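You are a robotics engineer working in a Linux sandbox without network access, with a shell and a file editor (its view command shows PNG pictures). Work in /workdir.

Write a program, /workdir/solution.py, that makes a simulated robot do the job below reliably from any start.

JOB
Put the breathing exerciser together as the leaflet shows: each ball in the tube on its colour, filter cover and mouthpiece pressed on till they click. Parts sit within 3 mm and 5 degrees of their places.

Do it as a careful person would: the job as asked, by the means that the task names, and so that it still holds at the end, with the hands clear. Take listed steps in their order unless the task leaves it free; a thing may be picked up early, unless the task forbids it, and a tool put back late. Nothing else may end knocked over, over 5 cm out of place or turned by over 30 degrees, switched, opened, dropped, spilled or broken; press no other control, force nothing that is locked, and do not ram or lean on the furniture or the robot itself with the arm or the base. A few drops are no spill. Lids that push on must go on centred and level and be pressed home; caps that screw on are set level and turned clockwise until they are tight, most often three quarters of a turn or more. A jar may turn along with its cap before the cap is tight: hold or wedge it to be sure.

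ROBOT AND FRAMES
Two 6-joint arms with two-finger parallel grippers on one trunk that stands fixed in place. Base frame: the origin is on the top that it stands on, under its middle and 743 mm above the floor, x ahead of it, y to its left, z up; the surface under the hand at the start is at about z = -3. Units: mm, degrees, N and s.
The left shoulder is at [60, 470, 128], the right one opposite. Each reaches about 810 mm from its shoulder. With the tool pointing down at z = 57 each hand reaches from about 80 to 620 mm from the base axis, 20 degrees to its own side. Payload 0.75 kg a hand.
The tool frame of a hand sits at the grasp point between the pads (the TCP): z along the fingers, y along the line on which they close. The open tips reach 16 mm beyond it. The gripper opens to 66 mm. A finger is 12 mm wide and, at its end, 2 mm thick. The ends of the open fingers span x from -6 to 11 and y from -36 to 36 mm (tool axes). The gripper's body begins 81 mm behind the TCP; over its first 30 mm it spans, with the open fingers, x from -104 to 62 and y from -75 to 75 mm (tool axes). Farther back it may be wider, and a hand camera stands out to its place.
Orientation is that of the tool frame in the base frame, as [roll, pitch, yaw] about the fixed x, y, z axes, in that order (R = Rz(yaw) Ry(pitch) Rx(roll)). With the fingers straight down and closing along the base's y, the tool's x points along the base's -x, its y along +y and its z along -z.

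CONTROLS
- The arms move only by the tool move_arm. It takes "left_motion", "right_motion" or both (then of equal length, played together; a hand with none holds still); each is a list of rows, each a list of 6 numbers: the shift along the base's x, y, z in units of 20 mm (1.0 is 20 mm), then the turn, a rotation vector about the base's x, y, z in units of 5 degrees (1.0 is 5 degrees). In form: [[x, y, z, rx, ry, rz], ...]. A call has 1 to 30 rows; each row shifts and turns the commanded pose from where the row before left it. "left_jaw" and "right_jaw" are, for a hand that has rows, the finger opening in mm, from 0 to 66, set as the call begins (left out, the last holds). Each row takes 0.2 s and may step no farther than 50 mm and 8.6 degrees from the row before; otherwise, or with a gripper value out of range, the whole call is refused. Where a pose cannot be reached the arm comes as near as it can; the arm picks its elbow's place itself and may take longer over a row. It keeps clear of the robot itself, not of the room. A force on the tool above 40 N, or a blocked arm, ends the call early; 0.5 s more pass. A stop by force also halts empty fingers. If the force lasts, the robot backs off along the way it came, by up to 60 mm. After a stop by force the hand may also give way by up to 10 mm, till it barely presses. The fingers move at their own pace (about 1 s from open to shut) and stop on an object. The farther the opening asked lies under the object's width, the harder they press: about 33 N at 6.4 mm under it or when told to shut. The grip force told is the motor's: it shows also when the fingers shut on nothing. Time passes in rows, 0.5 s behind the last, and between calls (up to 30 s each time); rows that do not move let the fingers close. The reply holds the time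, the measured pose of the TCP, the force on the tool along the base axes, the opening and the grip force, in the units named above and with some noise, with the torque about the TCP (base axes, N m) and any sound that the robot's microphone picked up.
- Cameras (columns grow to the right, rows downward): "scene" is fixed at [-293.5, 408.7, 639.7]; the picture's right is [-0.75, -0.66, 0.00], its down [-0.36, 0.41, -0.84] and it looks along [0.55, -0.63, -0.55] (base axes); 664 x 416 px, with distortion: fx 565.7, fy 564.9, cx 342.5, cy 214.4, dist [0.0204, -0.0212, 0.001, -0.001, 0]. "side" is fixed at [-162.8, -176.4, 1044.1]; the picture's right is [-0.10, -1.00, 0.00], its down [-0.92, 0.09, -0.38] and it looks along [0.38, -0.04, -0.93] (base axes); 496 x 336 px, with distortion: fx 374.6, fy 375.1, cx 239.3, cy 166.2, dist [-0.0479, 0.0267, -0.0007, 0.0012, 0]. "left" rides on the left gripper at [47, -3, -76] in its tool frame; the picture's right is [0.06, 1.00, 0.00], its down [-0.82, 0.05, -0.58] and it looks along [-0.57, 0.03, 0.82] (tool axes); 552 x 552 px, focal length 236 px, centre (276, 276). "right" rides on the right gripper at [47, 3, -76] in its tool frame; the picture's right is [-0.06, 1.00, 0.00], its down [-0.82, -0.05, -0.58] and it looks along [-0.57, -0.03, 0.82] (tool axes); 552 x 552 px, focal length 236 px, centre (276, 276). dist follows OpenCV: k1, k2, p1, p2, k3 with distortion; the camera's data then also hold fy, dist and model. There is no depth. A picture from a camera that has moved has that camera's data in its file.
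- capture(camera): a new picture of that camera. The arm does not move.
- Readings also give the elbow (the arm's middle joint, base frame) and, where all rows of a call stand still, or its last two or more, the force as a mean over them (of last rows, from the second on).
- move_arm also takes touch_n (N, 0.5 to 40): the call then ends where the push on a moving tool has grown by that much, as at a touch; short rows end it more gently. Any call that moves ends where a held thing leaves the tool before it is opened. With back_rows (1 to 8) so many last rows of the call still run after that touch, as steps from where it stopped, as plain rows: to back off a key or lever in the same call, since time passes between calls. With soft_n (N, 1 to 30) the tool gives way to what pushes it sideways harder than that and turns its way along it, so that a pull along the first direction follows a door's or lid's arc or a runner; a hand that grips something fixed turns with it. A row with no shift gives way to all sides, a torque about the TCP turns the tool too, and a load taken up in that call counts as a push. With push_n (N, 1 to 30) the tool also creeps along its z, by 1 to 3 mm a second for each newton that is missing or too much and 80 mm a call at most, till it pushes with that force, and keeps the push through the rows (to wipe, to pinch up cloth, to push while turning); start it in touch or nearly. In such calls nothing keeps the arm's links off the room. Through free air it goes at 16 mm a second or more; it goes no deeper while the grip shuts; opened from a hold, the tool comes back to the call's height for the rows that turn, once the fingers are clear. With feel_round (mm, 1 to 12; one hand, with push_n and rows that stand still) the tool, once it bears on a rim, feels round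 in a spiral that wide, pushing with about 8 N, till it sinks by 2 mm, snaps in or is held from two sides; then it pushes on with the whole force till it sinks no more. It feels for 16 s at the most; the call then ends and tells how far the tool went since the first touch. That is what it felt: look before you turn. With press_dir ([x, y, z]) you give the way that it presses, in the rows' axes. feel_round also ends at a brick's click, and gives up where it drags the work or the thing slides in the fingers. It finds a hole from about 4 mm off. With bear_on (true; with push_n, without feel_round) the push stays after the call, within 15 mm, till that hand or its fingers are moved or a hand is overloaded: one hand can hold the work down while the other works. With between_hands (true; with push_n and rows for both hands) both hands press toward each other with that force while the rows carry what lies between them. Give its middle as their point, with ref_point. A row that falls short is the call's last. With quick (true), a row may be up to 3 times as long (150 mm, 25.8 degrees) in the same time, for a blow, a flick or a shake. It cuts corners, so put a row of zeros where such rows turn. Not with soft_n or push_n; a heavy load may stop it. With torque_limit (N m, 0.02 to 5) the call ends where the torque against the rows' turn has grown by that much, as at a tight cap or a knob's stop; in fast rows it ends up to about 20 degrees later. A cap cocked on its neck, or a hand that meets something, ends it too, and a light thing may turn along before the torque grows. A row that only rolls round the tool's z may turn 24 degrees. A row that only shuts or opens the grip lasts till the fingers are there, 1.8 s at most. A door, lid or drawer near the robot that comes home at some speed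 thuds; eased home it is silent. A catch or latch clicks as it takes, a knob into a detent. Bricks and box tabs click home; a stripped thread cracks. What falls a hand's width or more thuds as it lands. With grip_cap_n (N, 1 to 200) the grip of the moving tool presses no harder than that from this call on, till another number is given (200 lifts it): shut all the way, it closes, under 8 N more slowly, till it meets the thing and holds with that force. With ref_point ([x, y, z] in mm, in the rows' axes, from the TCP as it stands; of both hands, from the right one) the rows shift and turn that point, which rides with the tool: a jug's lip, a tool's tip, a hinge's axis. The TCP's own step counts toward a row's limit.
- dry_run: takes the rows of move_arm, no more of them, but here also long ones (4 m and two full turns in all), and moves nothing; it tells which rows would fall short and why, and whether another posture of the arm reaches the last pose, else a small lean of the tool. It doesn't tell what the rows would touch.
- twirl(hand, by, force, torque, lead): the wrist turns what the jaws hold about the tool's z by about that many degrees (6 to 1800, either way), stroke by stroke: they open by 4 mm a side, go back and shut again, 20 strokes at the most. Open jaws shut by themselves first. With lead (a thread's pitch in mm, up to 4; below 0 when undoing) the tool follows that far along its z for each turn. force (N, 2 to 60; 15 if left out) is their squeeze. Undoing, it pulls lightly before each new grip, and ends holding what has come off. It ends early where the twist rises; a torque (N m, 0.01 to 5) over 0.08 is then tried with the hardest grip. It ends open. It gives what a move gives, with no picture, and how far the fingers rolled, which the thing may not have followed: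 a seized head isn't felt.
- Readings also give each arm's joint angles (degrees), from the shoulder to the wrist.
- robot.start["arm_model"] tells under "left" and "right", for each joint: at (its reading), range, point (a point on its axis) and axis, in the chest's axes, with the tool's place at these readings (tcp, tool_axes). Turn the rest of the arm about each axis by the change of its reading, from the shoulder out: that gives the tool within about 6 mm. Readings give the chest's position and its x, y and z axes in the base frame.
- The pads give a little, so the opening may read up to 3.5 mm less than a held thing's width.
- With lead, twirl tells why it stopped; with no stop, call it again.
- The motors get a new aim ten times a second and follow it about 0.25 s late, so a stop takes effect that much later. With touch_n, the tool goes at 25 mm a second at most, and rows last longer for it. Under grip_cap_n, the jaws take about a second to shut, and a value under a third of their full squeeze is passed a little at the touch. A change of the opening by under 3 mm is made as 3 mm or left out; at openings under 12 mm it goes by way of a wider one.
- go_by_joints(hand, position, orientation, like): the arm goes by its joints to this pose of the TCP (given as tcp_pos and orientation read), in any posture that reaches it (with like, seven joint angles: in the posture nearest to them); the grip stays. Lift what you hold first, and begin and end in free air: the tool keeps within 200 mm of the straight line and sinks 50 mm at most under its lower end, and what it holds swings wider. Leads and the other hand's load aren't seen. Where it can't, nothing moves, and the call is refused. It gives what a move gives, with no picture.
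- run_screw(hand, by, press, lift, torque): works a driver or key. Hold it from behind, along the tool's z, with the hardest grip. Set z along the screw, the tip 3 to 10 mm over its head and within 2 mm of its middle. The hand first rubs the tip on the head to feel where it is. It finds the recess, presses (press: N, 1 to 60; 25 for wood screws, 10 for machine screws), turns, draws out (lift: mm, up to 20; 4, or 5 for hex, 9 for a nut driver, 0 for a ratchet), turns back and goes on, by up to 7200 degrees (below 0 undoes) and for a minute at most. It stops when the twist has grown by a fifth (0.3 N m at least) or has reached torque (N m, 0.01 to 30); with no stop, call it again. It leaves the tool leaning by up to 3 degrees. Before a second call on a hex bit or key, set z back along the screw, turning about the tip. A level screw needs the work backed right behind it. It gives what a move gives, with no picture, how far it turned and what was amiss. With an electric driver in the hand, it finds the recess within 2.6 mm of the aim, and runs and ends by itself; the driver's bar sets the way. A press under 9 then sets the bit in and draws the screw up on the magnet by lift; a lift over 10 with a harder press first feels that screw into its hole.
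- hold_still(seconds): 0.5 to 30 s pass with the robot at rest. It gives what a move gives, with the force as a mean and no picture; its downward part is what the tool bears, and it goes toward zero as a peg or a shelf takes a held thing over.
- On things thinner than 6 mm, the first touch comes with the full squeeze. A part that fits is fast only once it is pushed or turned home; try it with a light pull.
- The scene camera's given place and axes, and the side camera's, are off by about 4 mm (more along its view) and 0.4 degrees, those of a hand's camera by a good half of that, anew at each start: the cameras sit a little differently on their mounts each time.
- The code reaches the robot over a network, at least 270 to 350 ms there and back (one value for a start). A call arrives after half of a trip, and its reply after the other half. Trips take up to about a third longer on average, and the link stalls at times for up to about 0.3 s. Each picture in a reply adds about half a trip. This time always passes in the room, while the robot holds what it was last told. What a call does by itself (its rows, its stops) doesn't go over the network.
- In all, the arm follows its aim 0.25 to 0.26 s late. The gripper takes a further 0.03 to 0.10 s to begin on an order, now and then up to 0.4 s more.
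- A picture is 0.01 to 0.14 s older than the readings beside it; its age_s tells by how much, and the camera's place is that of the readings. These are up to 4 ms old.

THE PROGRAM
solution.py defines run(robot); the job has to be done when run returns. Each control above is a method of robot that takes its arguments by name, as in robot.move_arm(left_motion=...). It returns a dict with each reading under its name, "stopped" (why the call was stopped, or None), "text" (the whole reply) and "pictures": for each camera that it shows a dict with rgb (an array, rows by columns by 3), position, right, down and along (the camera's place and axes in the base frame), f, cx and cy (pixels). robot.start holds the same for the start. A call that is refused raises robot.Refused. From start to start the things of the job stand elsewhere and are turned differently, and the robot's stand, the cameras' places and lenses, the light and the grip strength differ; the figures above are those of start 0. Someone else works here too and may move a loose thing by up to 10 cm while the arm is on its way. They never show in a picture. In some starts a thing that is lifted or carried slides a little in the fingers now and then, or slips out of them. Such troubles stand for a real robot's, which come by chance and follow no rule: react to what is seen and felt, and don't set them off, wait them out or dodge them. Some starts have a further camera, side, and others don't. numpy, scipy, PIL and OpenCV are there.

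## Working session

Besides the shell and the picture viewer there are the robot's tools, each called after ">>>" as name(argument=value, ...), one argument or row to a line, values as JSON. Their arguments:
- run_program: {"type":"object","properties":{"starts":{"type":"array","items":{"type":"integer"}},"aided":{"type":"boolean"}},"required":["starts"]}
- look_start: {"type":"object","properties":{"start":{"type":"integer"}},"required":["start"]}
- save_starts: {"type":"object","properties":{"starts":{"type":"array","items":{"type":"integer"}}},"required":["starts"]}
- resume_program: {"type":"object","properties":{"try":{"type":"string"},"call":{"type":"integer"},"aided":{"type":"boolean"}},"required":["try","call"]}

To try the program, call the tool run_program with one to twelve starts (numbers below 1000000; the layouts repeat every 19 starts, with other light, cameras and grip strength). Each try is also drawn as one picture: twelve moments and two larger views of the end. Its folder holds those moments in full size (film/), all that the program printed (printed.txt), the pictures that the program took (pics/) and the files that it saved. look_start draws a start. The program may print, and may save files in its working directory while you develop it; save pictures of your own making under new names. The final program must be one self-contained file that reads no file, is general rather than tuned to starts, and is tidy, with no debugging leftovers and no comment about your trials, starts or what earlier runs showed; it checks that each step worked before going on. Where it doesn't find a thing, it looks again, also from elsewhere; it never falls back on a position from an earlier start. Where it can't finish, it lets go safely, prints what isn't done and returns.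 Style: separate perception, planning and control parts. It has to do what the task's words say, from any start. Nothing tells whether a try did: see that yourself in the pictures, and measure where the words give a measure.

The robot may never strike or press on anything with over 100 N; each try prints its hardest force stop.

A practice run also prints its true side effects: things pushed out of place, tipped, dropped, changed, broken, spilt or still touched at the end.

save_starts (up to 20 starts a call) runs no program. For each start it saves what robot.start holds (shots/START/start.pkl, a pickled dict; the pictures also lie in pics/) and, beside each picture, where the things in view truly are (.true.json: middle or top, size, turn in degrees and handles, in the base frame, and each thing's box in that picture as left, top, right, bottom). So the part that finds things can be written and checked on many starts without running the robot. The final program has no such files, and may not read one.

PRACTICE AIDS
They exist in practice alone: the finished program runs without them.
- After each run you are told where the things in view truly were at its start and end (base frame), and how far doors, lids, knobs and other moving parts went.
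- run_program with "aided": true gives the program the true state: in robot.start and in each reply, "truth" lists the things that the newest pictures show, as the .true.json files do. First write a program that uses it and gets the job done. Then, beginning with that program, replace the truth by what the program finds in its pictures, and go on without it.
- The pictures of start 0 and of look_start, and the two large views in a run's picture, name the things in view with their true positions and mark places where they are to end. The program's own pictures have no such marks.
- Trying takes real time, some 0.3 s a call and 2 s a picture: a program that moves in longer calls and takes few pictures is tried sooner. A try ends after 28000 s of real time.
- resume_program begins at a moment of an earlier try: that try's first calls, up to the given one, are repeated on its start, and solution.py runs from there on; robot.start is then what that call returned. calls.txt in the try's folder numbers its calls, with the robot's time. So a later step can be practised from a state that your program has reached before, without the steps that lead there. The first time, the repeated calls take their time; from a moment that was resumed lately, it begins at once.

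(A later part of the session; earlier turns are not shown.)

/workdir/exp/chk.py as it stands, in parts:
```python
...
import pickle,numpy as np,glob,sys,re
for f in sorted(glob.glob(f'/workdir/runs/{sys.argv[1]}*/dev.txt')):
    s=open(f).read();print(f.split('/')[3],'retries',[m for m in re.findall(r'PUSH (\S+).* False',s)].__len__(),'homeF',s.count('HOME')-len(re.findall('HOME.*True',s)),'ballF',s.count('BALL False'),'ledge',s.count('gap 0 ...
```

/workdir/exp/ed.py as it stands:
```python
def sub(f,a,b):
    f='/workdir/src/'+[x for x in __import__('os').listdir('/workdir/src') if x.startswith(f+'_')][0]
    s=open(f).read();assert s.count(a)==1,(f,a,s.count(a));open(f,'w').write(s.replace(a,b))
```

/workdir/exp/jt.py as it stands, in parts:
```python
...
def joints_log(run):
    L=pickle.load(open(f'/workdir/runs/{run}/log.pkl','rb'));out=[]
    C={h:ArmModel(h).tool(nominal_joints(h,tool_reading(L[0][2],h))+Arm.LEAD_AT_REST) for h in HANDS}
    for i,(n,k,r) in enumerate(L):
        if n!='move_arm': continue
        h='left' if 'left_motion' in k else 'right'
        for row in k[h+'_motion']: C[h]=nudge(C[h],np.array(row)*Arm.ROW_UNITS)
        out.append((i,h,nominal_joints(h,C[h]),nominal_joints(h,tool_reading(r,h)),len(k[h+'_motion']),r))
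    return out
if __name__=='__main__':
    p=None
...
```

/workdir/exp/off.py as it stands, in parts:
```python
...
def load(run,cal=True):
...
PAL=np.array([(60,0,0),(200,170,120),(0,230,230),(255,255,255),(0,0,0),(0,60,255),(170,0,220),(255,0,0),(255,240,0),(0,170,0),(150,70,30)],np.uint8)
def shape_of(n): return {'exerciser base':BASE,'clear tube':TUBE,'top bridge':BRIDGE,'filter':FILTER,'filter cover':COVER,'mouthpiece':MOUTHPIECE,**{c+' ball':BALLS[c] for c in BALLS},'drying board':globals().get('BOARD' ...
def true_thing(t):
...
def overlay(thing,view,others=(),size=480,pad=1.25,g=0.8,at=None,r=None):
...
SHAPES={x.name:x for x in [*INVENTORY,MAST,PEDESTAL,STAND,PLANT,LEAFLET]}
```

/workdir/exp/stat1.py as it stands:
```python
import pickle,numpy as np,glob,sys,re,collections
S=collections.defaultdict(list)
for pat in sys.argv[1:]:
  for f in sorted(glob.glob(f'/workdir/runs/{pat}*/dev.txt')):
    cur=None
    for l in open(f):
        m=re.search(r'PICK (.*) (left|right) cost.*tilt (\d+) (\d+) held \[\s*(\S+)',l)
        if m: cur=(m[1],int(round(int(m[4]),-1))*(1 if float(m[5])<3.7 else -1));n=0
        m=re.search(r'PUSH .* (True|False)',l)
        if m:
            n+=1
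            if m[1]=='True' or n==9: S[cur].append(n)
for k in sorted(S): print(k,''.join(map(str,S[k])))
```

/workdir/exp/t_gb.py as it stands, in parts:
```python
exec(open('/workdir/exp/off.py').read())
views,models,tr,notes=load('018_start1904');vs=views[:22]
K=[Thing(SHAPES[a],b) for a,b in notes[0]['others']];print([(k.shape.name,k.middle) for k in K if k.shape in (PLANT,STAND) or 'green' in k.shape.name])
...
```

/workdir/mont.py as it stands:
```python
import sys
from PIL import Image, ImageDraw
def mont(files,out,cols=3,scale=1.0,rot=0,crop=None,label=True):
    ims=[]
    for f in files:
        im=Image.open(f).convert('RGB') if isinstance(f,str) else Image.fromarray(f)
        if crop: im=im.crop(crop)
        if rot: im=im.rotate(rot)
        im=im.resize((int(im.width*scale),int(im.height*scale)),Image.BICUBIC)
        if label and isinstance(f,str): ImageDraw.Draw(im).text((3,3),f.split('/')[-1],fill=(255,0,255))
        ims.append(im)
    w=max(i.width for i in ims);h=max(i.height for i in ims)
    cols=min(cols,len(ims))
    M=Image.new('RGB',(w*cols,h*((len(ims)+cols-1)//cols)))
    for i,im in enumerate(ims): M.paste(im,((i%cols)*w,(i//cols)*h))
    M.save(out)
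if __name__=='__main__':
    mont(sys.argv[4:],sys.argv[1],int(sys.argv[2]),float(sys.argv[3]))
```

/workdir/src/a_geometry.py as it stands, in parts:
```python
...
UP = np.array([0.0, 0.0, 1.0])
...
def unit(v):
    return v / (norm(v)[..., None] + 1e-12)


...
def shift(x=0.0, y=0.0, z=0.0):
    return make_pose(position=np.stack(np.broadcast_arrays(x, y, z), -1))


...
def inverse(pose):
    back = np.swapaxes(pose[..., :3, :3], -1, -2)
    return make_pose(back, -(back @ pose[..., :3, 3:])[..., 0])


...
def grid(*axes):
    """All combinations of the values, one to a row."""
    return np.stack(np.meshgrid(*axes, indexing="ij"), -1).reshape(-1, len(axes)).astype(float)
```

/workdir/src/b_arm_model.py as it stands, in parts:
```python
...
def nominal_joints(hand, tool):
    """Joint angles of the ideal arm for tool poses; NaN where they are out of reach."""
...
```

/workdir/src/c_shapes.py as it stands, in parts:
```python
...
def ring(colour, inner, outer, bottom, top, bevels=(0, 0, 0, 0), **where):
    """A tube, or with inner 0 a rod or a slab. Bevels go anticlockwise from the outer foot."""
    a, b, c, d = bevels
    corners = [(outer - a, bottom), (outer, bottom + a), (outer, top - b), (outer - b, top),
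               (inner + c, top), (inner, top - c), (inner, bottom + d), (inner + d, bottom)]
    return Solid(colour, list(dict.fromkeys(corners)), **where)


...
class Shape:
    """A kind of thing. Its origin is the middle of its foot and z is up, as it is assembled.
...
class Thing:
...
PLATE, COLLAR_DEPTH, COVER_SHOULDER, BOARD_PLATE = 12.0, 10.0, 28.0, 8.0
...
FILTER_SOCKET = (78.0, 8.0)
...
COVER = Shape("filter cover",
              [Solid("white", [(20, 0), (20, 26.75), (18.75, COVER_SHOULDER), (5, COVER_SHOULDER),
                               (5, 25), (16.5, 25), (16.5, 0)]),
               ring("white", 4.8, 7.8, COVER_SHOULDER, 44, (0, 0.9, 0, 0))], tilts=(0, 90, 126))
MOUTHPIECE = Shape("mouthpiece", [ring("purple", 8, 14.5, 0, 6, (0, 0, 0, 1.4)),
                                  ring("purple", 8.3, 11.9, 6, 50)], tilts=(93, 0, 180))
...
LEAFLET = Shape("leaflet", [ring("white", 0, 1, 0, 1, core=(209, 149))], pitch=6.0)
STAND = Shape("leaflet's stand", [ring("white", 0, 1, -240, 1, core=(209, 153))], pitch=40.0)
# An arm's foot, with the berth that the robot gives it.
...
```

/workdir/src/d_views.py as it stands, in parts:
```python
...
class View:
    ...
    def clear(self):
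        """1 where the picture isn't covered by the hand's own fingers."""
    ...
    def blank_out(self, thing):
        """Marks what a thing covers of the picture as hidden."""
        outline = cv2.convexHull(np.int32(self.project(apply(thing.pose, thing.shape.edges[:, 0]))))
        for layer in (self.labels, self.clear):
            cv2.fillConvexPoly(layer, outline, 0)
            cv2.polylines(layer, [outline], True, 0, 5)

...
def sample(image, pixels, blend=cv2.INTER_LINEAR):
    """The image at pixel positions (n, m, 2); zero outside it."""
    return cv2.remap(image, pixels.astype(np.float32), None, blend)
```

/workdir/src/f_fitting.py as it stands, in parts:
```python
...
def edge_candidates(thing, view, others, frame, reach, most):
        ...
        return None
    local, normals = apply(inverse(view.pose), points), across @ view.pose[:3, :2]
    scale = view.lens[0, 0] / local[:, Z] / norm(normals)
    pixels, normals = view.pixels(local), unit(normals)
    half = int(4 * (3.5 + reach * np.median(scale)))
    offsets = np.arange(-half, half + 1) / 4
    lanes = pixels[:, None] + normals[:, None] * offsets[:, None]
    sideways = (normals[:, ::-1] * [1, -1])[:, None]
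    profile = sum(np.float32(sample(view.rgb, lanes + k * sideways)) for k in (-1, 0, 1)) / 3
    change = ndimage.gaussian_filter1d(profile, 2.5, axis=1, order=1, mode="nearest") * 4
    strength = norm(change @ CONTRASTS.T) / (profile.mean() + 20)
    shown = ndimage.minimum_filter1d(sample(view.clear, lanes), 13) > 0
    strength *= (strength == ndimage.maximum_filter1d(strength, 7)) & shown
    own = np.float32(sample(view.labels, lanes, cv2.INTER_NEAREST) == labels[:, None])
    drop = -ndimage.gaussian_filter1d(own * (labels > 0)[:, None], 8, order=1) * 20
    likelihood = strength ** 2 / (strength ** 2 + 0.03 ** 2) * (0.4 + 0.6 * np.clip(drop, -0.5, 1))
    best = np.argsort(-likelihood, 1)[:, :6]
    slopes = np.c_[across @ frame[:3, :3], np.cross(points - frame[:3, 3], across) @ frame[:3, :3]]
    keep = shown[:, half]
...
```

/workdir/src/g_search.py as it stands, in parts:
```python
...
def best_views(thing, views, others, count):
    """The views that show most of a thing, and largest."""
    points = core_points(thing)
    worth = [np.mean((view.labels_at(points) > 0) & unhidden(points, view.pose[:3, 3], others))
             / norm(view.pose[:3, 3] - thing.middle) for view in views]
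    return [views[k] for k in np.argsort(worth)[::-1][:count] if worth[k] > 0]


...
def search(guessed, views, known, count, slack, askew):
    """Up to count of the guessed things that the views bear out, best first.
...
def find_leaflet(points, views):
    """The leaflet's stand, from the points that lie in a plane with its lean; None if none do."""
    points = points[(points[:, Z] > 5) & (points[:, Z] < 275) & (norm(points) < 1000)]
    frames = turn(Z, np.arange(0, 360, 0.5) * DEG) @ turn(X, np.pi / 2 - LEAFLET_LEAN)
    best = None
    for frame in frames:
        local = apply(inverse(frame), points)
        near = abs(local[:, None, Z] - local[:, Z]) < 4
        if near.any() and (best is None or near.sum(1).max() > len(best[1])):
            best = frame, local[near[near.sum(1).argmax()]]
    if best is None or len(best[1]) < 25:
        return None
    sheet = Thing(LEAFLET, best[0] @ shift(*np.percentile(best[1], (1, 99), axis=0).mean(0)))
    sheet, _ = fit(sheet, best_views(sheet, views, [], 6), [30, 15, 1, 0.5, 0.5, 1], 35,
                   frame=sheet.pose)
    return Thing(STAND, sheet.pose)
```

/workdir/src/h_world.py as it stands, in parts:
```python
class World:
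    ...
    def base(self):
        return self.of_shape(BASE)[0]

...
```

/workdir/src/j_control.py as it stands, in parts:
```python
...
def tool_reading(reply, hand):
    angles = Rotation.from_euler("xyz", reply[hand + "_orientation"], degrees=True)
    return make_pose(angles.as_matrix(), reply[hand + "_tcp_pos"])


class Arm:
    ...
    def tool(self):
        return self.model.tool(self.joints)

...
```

View /workdir/tmp/a.png

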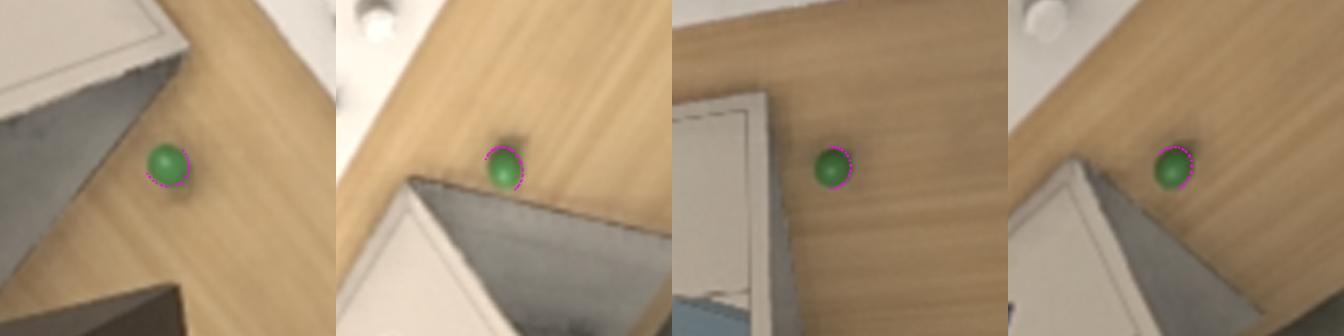

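```bash
cd /workdir && cat > exp/t_stand.py <<'E'
exec(open('/workdir/exp/off.py').read())
for f in sorted(glob.glob('/workdir/runs/01[478]*/cal2.pkl')):
    E,notes=pickle.load(open(f,'rb'));L=pickle.load(open(f.replace('cal2','log'),'rb'))
    T={t['name']:t for n,k,r in L[:40] for t in r.get('truth') or []};O={a:b for a,b in notes[0]['others']}
    S=O["leaflet's stand"];t=T['exerciser leaflet'];off=(O['drying board'][:2,3]-T['drying board']['centre'][:2]+O['bridge'][:2,3]-T['top bridge']['centre'][:2])/2
    d=S[:2,3]-off-t['centre'][:2];print(f.split('/')[3][4:],np.array([d@S[:2,0],d@unit(S[:2,1]),S[2,3]]).round(),end=' | ')
views,models,tr,notes=load('018_start1904');vs=views[:22];S=Thing(LEAFLET,dict(notes[0]['others'])["leaflet's stand"])
mont([overlay(S,v,[],pad=1.2) for v in best_views(S,vs,[],3)],'/workdir/tmp/a.png',3,1)
E
python exp/t_stand.py
```

```text
start10 [ -2. -21. 136.] | start11 [ -0. -21. 126.] | start12 [  0. -21. 135.] | start13 [ -2. -21. 136.] | start14 [  1. -20. 135.] | start15 [  2. -21. 135.] | start8 [  2. -21. 136.] | start9 [  0. -21. 135.] | start12 [  0. -21. 136.] | start16 [ -3. -24. 135.] | start17 [  1. -20. 135.] | start18 [ -0. -20. 135.] | start2 [ -3. -21. 135.] | start3 [ -2. -21. 136.] | start5 [ -1. -21. 135.] | start6 [ -0. -20. 134.] | start1900 [  1. -20. 135.] | start1901 [ -3. -20. 134.] | start1902 [-51. -21. 136.] | start1903 [ -1. -21. 136.] | start1904 [-26. -22. 136.] | start1905 [ -0. -20. 131.] | start1906 [ -0. -20. 134.] | start1907 [  1. -21. 135.] | start1908 [  2. -20. 136.] | start1909 [  1. -21. 135.] | start1910 [ -1. -22. 126.] | start1911 [ -0. -21. 136.] | 
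```

View /workdir/tmp/a.png

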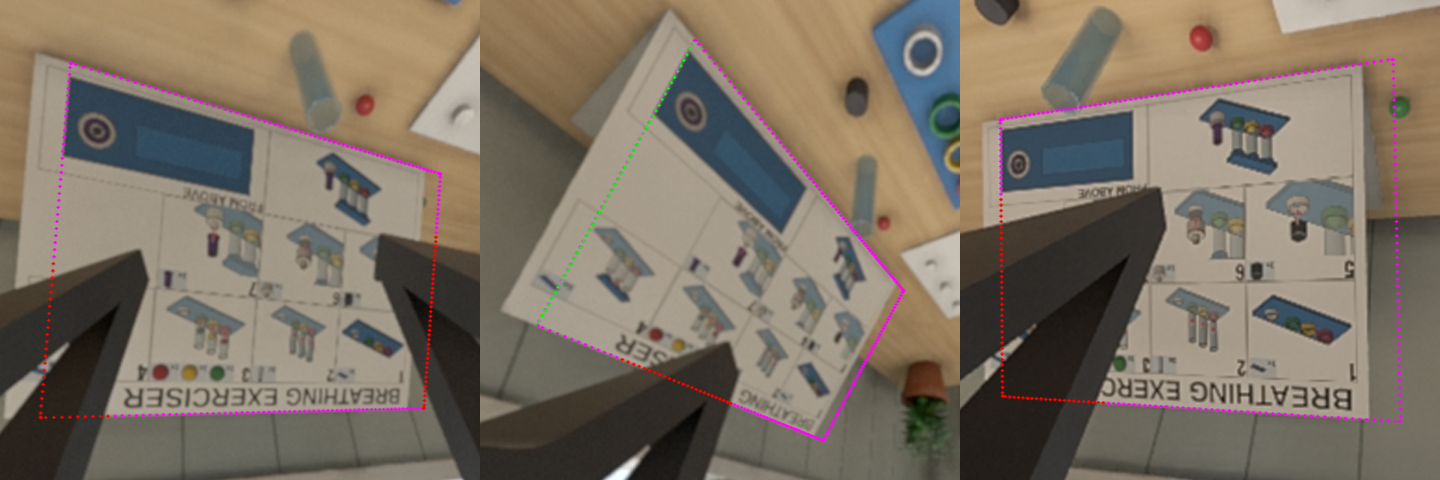

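```bash
cd /workdir && python - <<'E'
exec(open('exp/ed.py').read())
sub('g','''    sheet = Thing(LEAFLET, best[0] @ shift(*np.percentile(best[1], (1, 99), axis=0).mean(0)))
    sheet, _ = fit(sheet, best_views(sheet, views, [], 6), [30, 15, 1, 0.5, 0.5, 1], 35,
                   frame=sheet.pose)
    return Thing(STAND, sheet.pose)
''','''    middle = np.percentile(best[1], (1, 99), axis=0).mean(0)
    return Thing(STAND, fit_leaflet(best[0] @ shift(*middle), views)[0].pose)


def fit_leaflet(rough, views):
    """The best of several fits of the leaflet's outline, begun side by side in its plane."""
    views = best_views(Thing(LEAFLET, rough), views, [], 8)
    return max((fit(Thing(LEAFLET, pose), views, [10, 10, 1, 0.5, 0.5, 1], 14, frame=pose)
                for pose in rough @ shift(*grid(range(-90, 91, 15), (-15, 0, 15)).T)),
               key=lambda pair: pair[1])
''')
E
cat > exp/t_stand.py <<'E'
exec(open('/workdir/exp/off.py').read())
rng=np.random.default_rng(0);fit0=fit;R=[]
def fit(*a,**k): R.append(fit0(*a,**k));return R[-1]
for f in sorted(glob.glob(f'/workdir/runs/{sys.argv[1]}*/cal2.pkl')):
    run=f.split('/')[3];views,models,tr,notes=load(run)
    T={t['name']:t for t in tr};O={a:b for a,b in notes[0]['others']};R.clear();t0=time.time()
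    S,s=fit_leaflet(O["leaflet's stand"]@shift(rng.uniform(-30,30),rng.uniform(-15,15),rng.uniform(-1,1)),views[:22]);S=S.pose
    t=T['exerciser leaflet'];off=(O['drying board'][:2,3]-T['drying board']['centre'][:2]+O['bridge'][:2,3]-T['top bridge']['centre'][:2])/2
    d=S[:2,3]-off-t['centre'][:2];print(run[9:],np.array([d@S[:2,0],S[2,3]]).round(),f'{s:.2f}/{max(b for a,b in R if abs((a.pose[:3,3]-S[:3,3])@S[:3,0])>5):.2f}',end=' | ')
print(time.time()-t0)
E
python exp/t_stand.py 01[47] > tmp/c1.txt & python exp/t_stand.py 018; wait; cat tmp/c1.txt
```

```text
1900 [  1. 135.] 0.94/0.71 | 1901 [ -2. 134.] 0.94/0.67 | 1902 [ -3. 136.] 0.96/0.76 | 1903 [ -1. 136.] 0.95/0.68 | 1904 [  0. 136.] 0.97/0.66 | 1905 [ -1. 136.] 0.95/0.64 | 1906 [ -0. 134.] 0.99/0.68 | 1907 [  1. 135.] 0.98/0.66 | 1908 [  3. 136.] 0.88/0.71 | 1909 [  1. 135.] 0.99/0.70 | 1910 [ -1. 134.] 0.90/0.66 | 1911 [ -0. 136.] 0.93/0.64 | 3.966916561126709
10 [ -2. 136.] 0.95/0.72 | 11 [  0. 136.] 0.88/0.71 | 12 [  0. 135.] 0.98/0.61 | 13 [ -1. 136.] 0.92/0.66 | 14 [  1. 135.] 0.96/0.67 | 15 [  2. 135.] 0.96/0.71 | 8 [  3. 136.] 0.86/0.70 | 9 [  0. 135.] 0.97/0.68 | 12 [  0. 135.] 0.97/0.70 | 16 [ -3. 135.] 0.98/0.72 | 17 [  1. 135.] 0.98/0.67 | 18 [ -0. 135.] 0.98/0.71 | 2 [ -3. 135.] 0.99/0.72 | 3 [ -1. 136.] 0.95/0.72 | 5 [ -1. 135.] 0.94/0.68 | 6 [ -0. 134.] 0.99/0.73 | 3.885244131088257
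```

```bash
cd /workdir && python exp/stat1.py 018 | grep -E "[2-9][0-9]*$" | grep -vE " 1+$"; cat > exp/miss.py <<'E'
import pickle,numpy as np,sys,re
for run in sys.argv[1:]:
    L=pickle.load(open(f'/workdir/runs/{run}/log.pkl','rb'));print(run);was=False
    for l in open(f'/workdir/runs/{run}/dev.txt'):
        if 'home_in' in l: h=int(l[1:5]);hl=re.sub(' +',' ',l[13:].strip())
        m=re.search(r'PUSH (\S+).* (False|True) .* (\d+)$',l)
        if m and (m[2]=='False' or was):
            was=m[2]=='False';o=[]
            for i in range(h,min(h+int(m[3])-2,h+9)):
                T={t['name']:t for t in L[i][2]['truth']}
                if m[1]=='mouthpiece': d=np.array(T['mouthpiece']['centre'])-T['filter cover']['centre']-[0,0,31];o.append('%d,%d,%d'%tuple(d))
            print(' ',m[1],m[2][0],hl,*o,'t',T.get(m[1],{}).get('tilt'))
E
python exp/miss.py 018_start1902 018_start1903 018_start1909 018_start1910
```

```text
('mouthpiece', -70) 29
('mouthpiece', 50) 1661
('tube', -20) 1111321111
018_start1902
  mouthpiece F home_in 3 [ 0.1 -0.1 0. 0. -0. -0.1] 1,1,17 1,1,15 1,1,14 1,1,14 1,1,14 1,1,14 1,1,14 t 1
  mouthpiece F home_in 3 [-0.4 -0.3 0.4 0. 0.1 0.1] 0,2,17 -1,2,16 0,2,16 0,2,16 0,2,16 t 1
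  mouthpiece F home_in 2 [ 0.1 0.2 0.3 -0.1 -0.1 0. ] 0,2,17 1,2,16 1,2,15 1,2,15 1,2,15 1,1,15 1,1,15 t 0
  mouthpiece F home_in 5 [ 0.2 -0.6 -0.5 -0.1 0. 0. ] 2,1,17 2,1,17 2,1,16 2,1,16 2,1,14 t 1
  mouthpiece F home_in 2 [ 0.3 -0.4 0.9 -0.1 -0.1 -0.2] 0,2,18 0,3,16 -1,3,16 -1,3,16 0,3,16 -1,3,16 t 2
  mouthpiece F home_in 5 [ 0.1 -0. 0.3 0.1 0.1 -0.1] 1,-3,18 1,-4,17 1,-4,16 1,-4,16 1,-1,14 1,-1,14 1,-1,14 1,-1,14 1,-1,14 t 2
  mouthpiece F home_in 4 [ 0.5 0.1 -1. 0.1 -0. -0.1] 1,-2,17 1,-2,16 1,-2,15 1,-1,15 0,-1,15 0,-1,15 t 1
  mouthpiece F home_in 6 [-0.3 0.5 0.2 0.2 -0. 0.2] 3,0,18 3,0,18 3,1,18 3,1,16 3,1,16 3,1,16 3,1,16 3,0,15 t 3
  mouthpiece F home_in 7 [-0.2 0.3 0.4 0.1 -0. -0.2] 3,-3,18 3,-3,18 3,-3,16 3,-3,16 3,-3,16 3,-3,16 5,-4,15 6,-4,15 t 8
  mouthpiece T home_in 2 [ 0.3 0.1 1.1 -0.1 -0.1 0.3] 1,1,18 0,0,17 0,0,16 0,0,13 0,1,12 1,1,11 1,1,11 1,0,7 1,0,6 t 0
018_start1903
  tube F home_in 3 [ 0.2 -0.2 -0.1 0.2 0.2 -0. ] t None
  tube F home_in 6 [-0.2 -0.2 -1.2 0.4 0.2 0.2] t None
  tube T home_in 9 [ 0.3 -0.4 0.9 0.1 0. -0. ] t None
  tube F home_in 6 [ 0. -0.5 -0.8 -0.1 -0.2 0.1] t None
  tube T home_in 3 [ 0.1 -0.5 -0.8 -0.1 0.1 0.1] t None
018_start1909
  mouthpiece F home_in 7 [-0.1 0.2 0.5 0.2 -0. 0.2] 1,0,17 1,1,18 1,1,17 1,1,15 2,0,14 2,1,14 1,1,14 1,1,14 t 0
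  mouthpiece F home_in 8 [-0.1 0.7 0. 0.1 0.3 -0.4] 1,1,17 0,0,16 0,0,16 0,0,14 1,1,14 1,1,14 1,1,14 t 1
  mouthpiece F home_in 3 [-0.1 0.2 -0.5 -0.1 0.1 -0.2] 1,1,16 1,1,15 1,0,14 1,1,14 1,1,14 t 1
  mouthpiece F home_in 3 [-0.2 0.2 0.8 -0.2 0.2 0. ] 2,1,17 2,-1,16 3,0,16 3,1,16 3,1,16 t 0
  mouthpiece F home_in 7 [ 0.7 0.1 -0.7 -0. 0.1 0.3] 1,2,16 1,3,16 0,2,15 0,2,15 0,3,15 0,3,15 t 1
  mouthpiece T home_in 3 [ 0.1 0.5 -0.6 0.3 -0.2 -0.1] 0,0,16 0,-1,15 0,-1,14 0,0,14 0,0,11 0,0,10 0,1,8 0,0,6 0,0,5 t 1
018_start1910
  mouthpiece F home_in 6 [-0.7 0.2 -0.1 0.1 0.1 0.1] 0,1,17 1,1,17 1,1,16 1,1,15 0,1,14 0,1,14 0,1,14 t 1
  mouthpiece F home_in 4 [-0.2 -0.3 -0.7 -0.1 -0.3 0.3] 0,1,17 0,1,16 1,1,15 1,2,15 1,2,15 1,1,14 t 1
  mouthpiece F home_in 2 [-0.5 0. 0.6 -0.1 -0.2 -0.1] -1,1,18 1,1,16 1,1,14 1,1,14 0,1,14 t 1
  mouthpiece F home_in 5 [ 0.1 0.4 -0.3 -0. -0.2 -0. ] 1,2,17 1,2,17 1,2,17 1,2,15 1,2,15 1,2,15 t 1
  mouthpiece F home_in 3 [-0.3 -0.1 -0.6 -0.1 -0.3 0.2] -1,2,17 -1,2,16 -1,2,15 -1,2,15 0,2,15 t 0
  mouthpiece T home_in 2 [ 0.2 0.2 0.5 0.2 -0.1 0. ] -1,0,18 -1,0,17 -2,0,16 -1,0,14 -1,0,14 -1,0,12 0,0,11 0,1,9 0,1,7 t 0
```

```bash
cd /workdir && cat > exp/t_sp.py <<'E'
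exec(open('/workdir/exp/off.py').read())
import re
SP=Shape('spout',[ring("white", 4.8, 7.8, COVER_SHOULDER, 44, (0, 0.9, 0, 0))],pitch=.8)
ims=[]
for f in sorted(glob.glob(f'/workdir/runs/{sys.argv[1]}*/dev.txt')):
    run=f.split('/')[3];s=open(f).read()
    if 'PUSH mouth' not in s: continue
    views,models,tr,notes=load(run);V={v.index:v for v in views};L=pickle.load(open(f.replace('dev.txt','log.pkl'),'rb'))
    lines=s.splitlines();k=[i for i,l in enumerate(lines) if 'PUSH mouth' in l];n_try=len(k);k=k[0];h=int([l for l in lines[:k] if 'home_in' in l][-1][1:5])
    held=[n for n in notes if n['shape']=='mouthpiece' and n['views'][0]<h and n['reach']==4][-1];base=[n for n in notes if n['shape']=='exerciser' and n['views'][0]<h][-1]
    v=V[held['views'][0]];M=Thing(MOUTHPIECE,held['p1']);v.blank_out(M);C=Thing(COVER,base['p1']@shift(*FILTER_SOCKET,PLATE));m=v.model;H=inverse(m.tool(v.joints))@M.pose
    # truth-based bias, averaged over the calls before contact
    E=[]
    for i in range(v.index-1,h+2):
        if L[i][0]!='move_arm': continue
        T={t['name']:np.array(t['centre']) for t in L[i][2]['truth']};est=Thing(MOUTHPIECE,m.tool(nominal_joints(m.hand,tool_reading(L[i][2],m.hand)))@H).middle-C.middle
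        E.append(est-(T['mouthpiece']-T['filter cover']))
    C1,s1=fit(C,[v],[2,2,1,.5,.5,1],2.5,[M])
    vs=[V[i] for i in base['views']]
    for w in vs: w.blank_out(Thing(MOUTHPIECE,m.tool(w.joints)@H))
    C2,s2=fit(C,vs+[v],[2,2,1,.5,.5,1],2.5,[])
    A=m.tool(v.joints)[:3,:3];ax=np.array([unit(np.cross(A[:,1],UP)),A[:,1],UP]);ax[0]*=np.sign(ax[0]@A[:,2])
    print(run[2:].replace('_start','.'),n_try,'flip' if H[0,3]>3 else 'norm','need',(ax@np.mean(E,0)).round(1),'one',(ax@(C1.middle-C.middle)).round(1),round(s1,2),'all',(ax@(C2.middle-C.middle)).round(1),len(vs))
    if n_try>4: ims.append(overlay(C1,v,[M],pad=1.5))
mont(ims,'/workdir/tmp/a.png',4,.85)
E
python exp/t_sp.py 01[478] | sed -E 's/ +/ /g'
```

```text
4.10 1 norm need [ 0.1 -0.4 0.8] one [-0.3 -0.2 0.6] 0.79 all [-0.3 -0.1 0.8] 1
4.11 1 norm need [ 0.4 -0. 0.7] one [-0.9 -0.1 0.7] 0.73 all [-0.9 -0.2 1.5] 2
4.13 3 flip need [3.6 0.3 0.6] one [ 0.4 0.6 -0.2] 0.72 all [ 0.6 0.2 -0.1] 2
4.14 1 flip need [ 0.5 -0.1 0.4] one [-0.5 0.1 0.2] 0.77 all [-0.1 0.1 0.2] 2
4.15 1 flip need [ 0.2 -0.6 0.6] one [-2. 0. 0.8] 0.79 all [-2. -0. 0.8] 1
4.8 1 norm need [-1.2 0.2 0.2] one [-0.5 0.1 0.3] 0.87 all [-0.6 0.1 0.7] 2
4.9 1 norm need [-0.7 -0.2 -0.3] one [-0.3 -0.4 0.3] 0.89 all [-0.2 -0.2 0.4] 1
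7.12 1 norm need [-1.3 0.8 0.4] one [-0.6 0.1 0.1] 0.84 all [-0.7 -0. 0.9] 2
7.16 1 norm need [-0.1 0.2 -0.2] one [-0.2 -0.1 0.3] 0.73 all [-0.3 -0. 0.5] 1
7.17 7 flip need [ 2.6 0.2 -0.6] one [0. 0.2 0. ] 0.76 all [0.2 0.2 0.1] 2
7.2 1 flip need [-0.1 0.3 0.2] one [-1.1 0.4 0.1] 0.8 all [-0.4 0.3 0. ] 2
7.3 2 flip need [1.2 0.5 0.2] one [-0.6 0.1 0.5] 0.76 all [-0.7 0.1 0.6] 1
7.5 1 flip need [ 0.8 -0.1 -0.5] one [-1.5 -0.1 0.6] 0.75 all [-1. -0. 0.6] 2
7.6 1 norm need [-0.1 0.9 0.7] one [-0.1 0.1 0.2] 0.75 all [-0.1 0.2 0.2] 1
8.1900 2 flip need [1.9 0.4 0.4] one [0.3 0.2 0. ] 0.81 all [0.4 0.1 0.1] 2
8.1901 1 flip need [ 1. -0.4 -0.2] one [-0.3 -0.3 0.4] 0.8 all [-0.1 -0.2 0.2] 2
8.1902 10 flip need [0.3 1.5 0.4] one [-1.1 1. 0.8] 0.85 all [ 1.3 0.1 -0.3] 2
8.1903 1 flip need [ 0.5 -0.6 0.5] one [-1.6 -0.2 0.5] 0.83 all [-1. -0.2 0.3] 2
8.1905 1 norm need [ 0.1 -0.8 -0.4] one [ 0. -0.1 0.6] 0.72 all [-0.2 -0.1 1.4] 2
8.1906 1 flip need [-0.2 0.7 0.4] one [-0.6 0.4 0.6] 0.79 all [-0.6 0.2 0.9] 1
8.1907 1 norm need [-0.8 -0. 0.6] one [-0.1 -0.1 0. ] 0.77 all [-0.1 -0.1 0.2] 1
8.1908 1 norm need [-0.2 0.1 0.5] one [-0.2 0.4 0.2] 0.87 all [-0.4 0.2 1.2] 2
8.1909 6 norm need [-0.6 0.4 0.7] one [-1. 0.1 0.2] 0.86 all [-1.1 0.3 1.3] 2
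8.1910 6 norm need [-1.1 -0.5 0.2] one [-0.7 -0.4 0.3] 0.84 all [-0.8 -0.4 1. ] 2
8.1911 1 norm need [-0.8 -0.3 0.4] one [-0.9 -0.4 0.7] 0.81 all [-0.9 -0.4 1.3] 2
```

View /workdir/tmp/a.png

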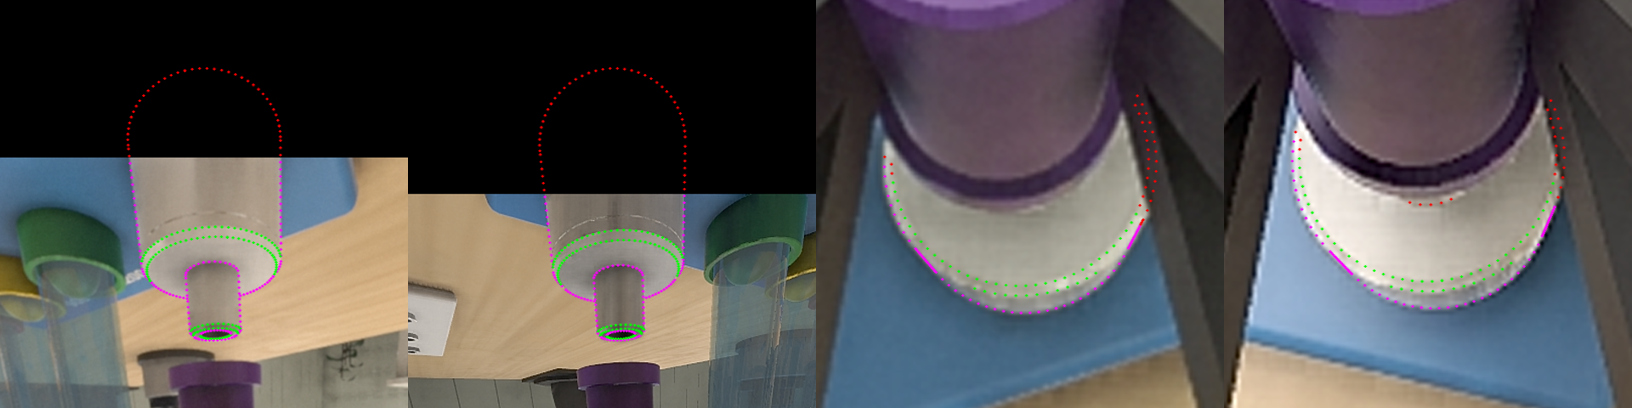

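```bash
cd /workdir && cat > exp/mk_sp.py <<'E'
exec(open('/workdir/exp/off.py').read())
import re
D=[];B=[]
for f in sorted(glob.glob(f'/workdir/runs/{sys.argv[1]}*/dev.txt')):
    run=f.split('/')[3];s=open(f).read()
    if 'PUSH mouth' not in s: continue
    views,models,tr,notes=load(run);V={v.index:v for v in views};L=pickle.load(open(f.replace('dev.txt','log.pkl'),'rb'))
    lines=s.splitlines();k=[i for i,l in enumerate(lines) if 'PUSH mouth' in l];n_try=len(k)
    for k in k[:3]:
      h=int([l for l in lines[:k] if 'home_in' in l][-1][1:5])
      held=[n for n in notes if n['shape']=='mouthpiece' and n['views'][0]<h and n['reach']==4][-1];base=[n for n in notes if n['shape']=='exerciser' and n['views'][0]<h][-1]
      v=V[held['views'][0]];m=v.model;E=[]
      for i in range(v.index-1,h+1):
        if L[i][0]!='move_arm': continue
        T={t['name']:np.array(t['centre']) for t in L[i][2]['truth']};E.append((m.tool(nominal_joints(m.hand,tool_reading(L[i][2],m.hand))),T['mouthpiece']-T['filter cover']))
      D.append((run,v,held,base,E))
    B+=[(n,V[n['views'][0]]) for n in notes if 'ball' in n['shape'] and n['frame'] is None and n['reach']==10]
pickle.dump((D,B),open('/workdir/tmp/sp.pkl','wb'))
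E
python exp/mk_sp.py 01[4578]; cat > exp/t_sp2.py <<'E'
exec(open('/workdir/exp/off.py').read())
src=open('/workdir/src/f_fitting.py').read()
def trial(tag):
    D,B=pickle.load(open('/workdir/tmp/sp.pkl','rb'));R={'flip':[],'norm':[]};dz={}
    for n,v in B: dz.setdefault(n['shape'],[]).append(fit(Thing(SHAPES[n['shape']],n['p1']),[v],[8,8,5,1,1,1],3)[0].pose[2,3]-n['p0'][2,3])
    for run,v,held,base,E in D:
        M=Thing(MOUTHPIECE,held['p1'])
        for _ in range(2): M=fit(M,[v],held['spread'],4,[],held['frame'])[0]
        v.blank_out(M);C=Thing(COVER,base['p1']@shift(*FILTER_SOCKET,PLATE));A=v.model.tool(v.joints);H=inverse(A)@M.pose
        need=np.mean([Thing(MOUTHPIECE,T@H).middle-C.middle-d for T,d in E],0);C1,s=fit(C,[v],SPREAD,2.5,[M])
        ax=np.array([unit(np.cross(A[:3,1],UP)),A[:3,1]]);ax[0]*=np.sign(ax[0]@A[:3,2])
        R['flip' if H[0,3]>3 else 'norm'].append(np.r_[ax@need,ax@(need-C1.middle+C.middle)])
    print(tag,{k:round(float(np.median(x)),1) for k,x in dz.items()})
    for k,x in R.items(): print('  ',k,len(x),np.mean(x,0),np.std(x,0))
SPREAD=[2,2,1,.5,.5,1]
if __name__=='__main__':
  for g in (1,1.6,2.2):
    exec(src.replace("np.float32(sample(view.rgb, lanes + k * sideways)) for k in (-1, 0, 1)) / 3",f"np.float32(sample(view.rgb, lanes + k * sideways)) for k in (-1, 0, 1)) / 3;pm=profile.mean();profile=(profile/pm)**{g}*pm/{g}").replace("profile.mean() + 20","pm+20"))
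    trial(g)
E
python exp/t_sp2.py
```

```text
1 {'red ball': -5.2, 'yellow ball': -2.3, 'green ball': -5.2}
   flip 24 [1.13 0.33 1.75 0.14] [1.33 0.6  0.7  0.44]
   norm 20 [-0.46  0.06 -0.04  0.18] [0.54 0.44 0.5  0.4 ]
1.6 {'red ball': -0.9, 'yellow ball': -0.1, 'green ball': -2.1}
   flip 24 [0.7  0.35 1.17 0.15] [1.16 0.6  0.54 0.45]
   norm 20 [-0.57  0.06 -0.25  0.18] [0.46 0.44 0.41 0.39]
2.2 {'red ball': 1.4, 'yellow ball': 0.4, 'green ball': -0.4}
   flip 24 [0.48 0.36 0.81 0.17] [1.09 0.6  0.51 0.44]
   norm 20 [-0.63  0.06 -0.38  0.17] [0.44 0.43 0.38 0.37]
```

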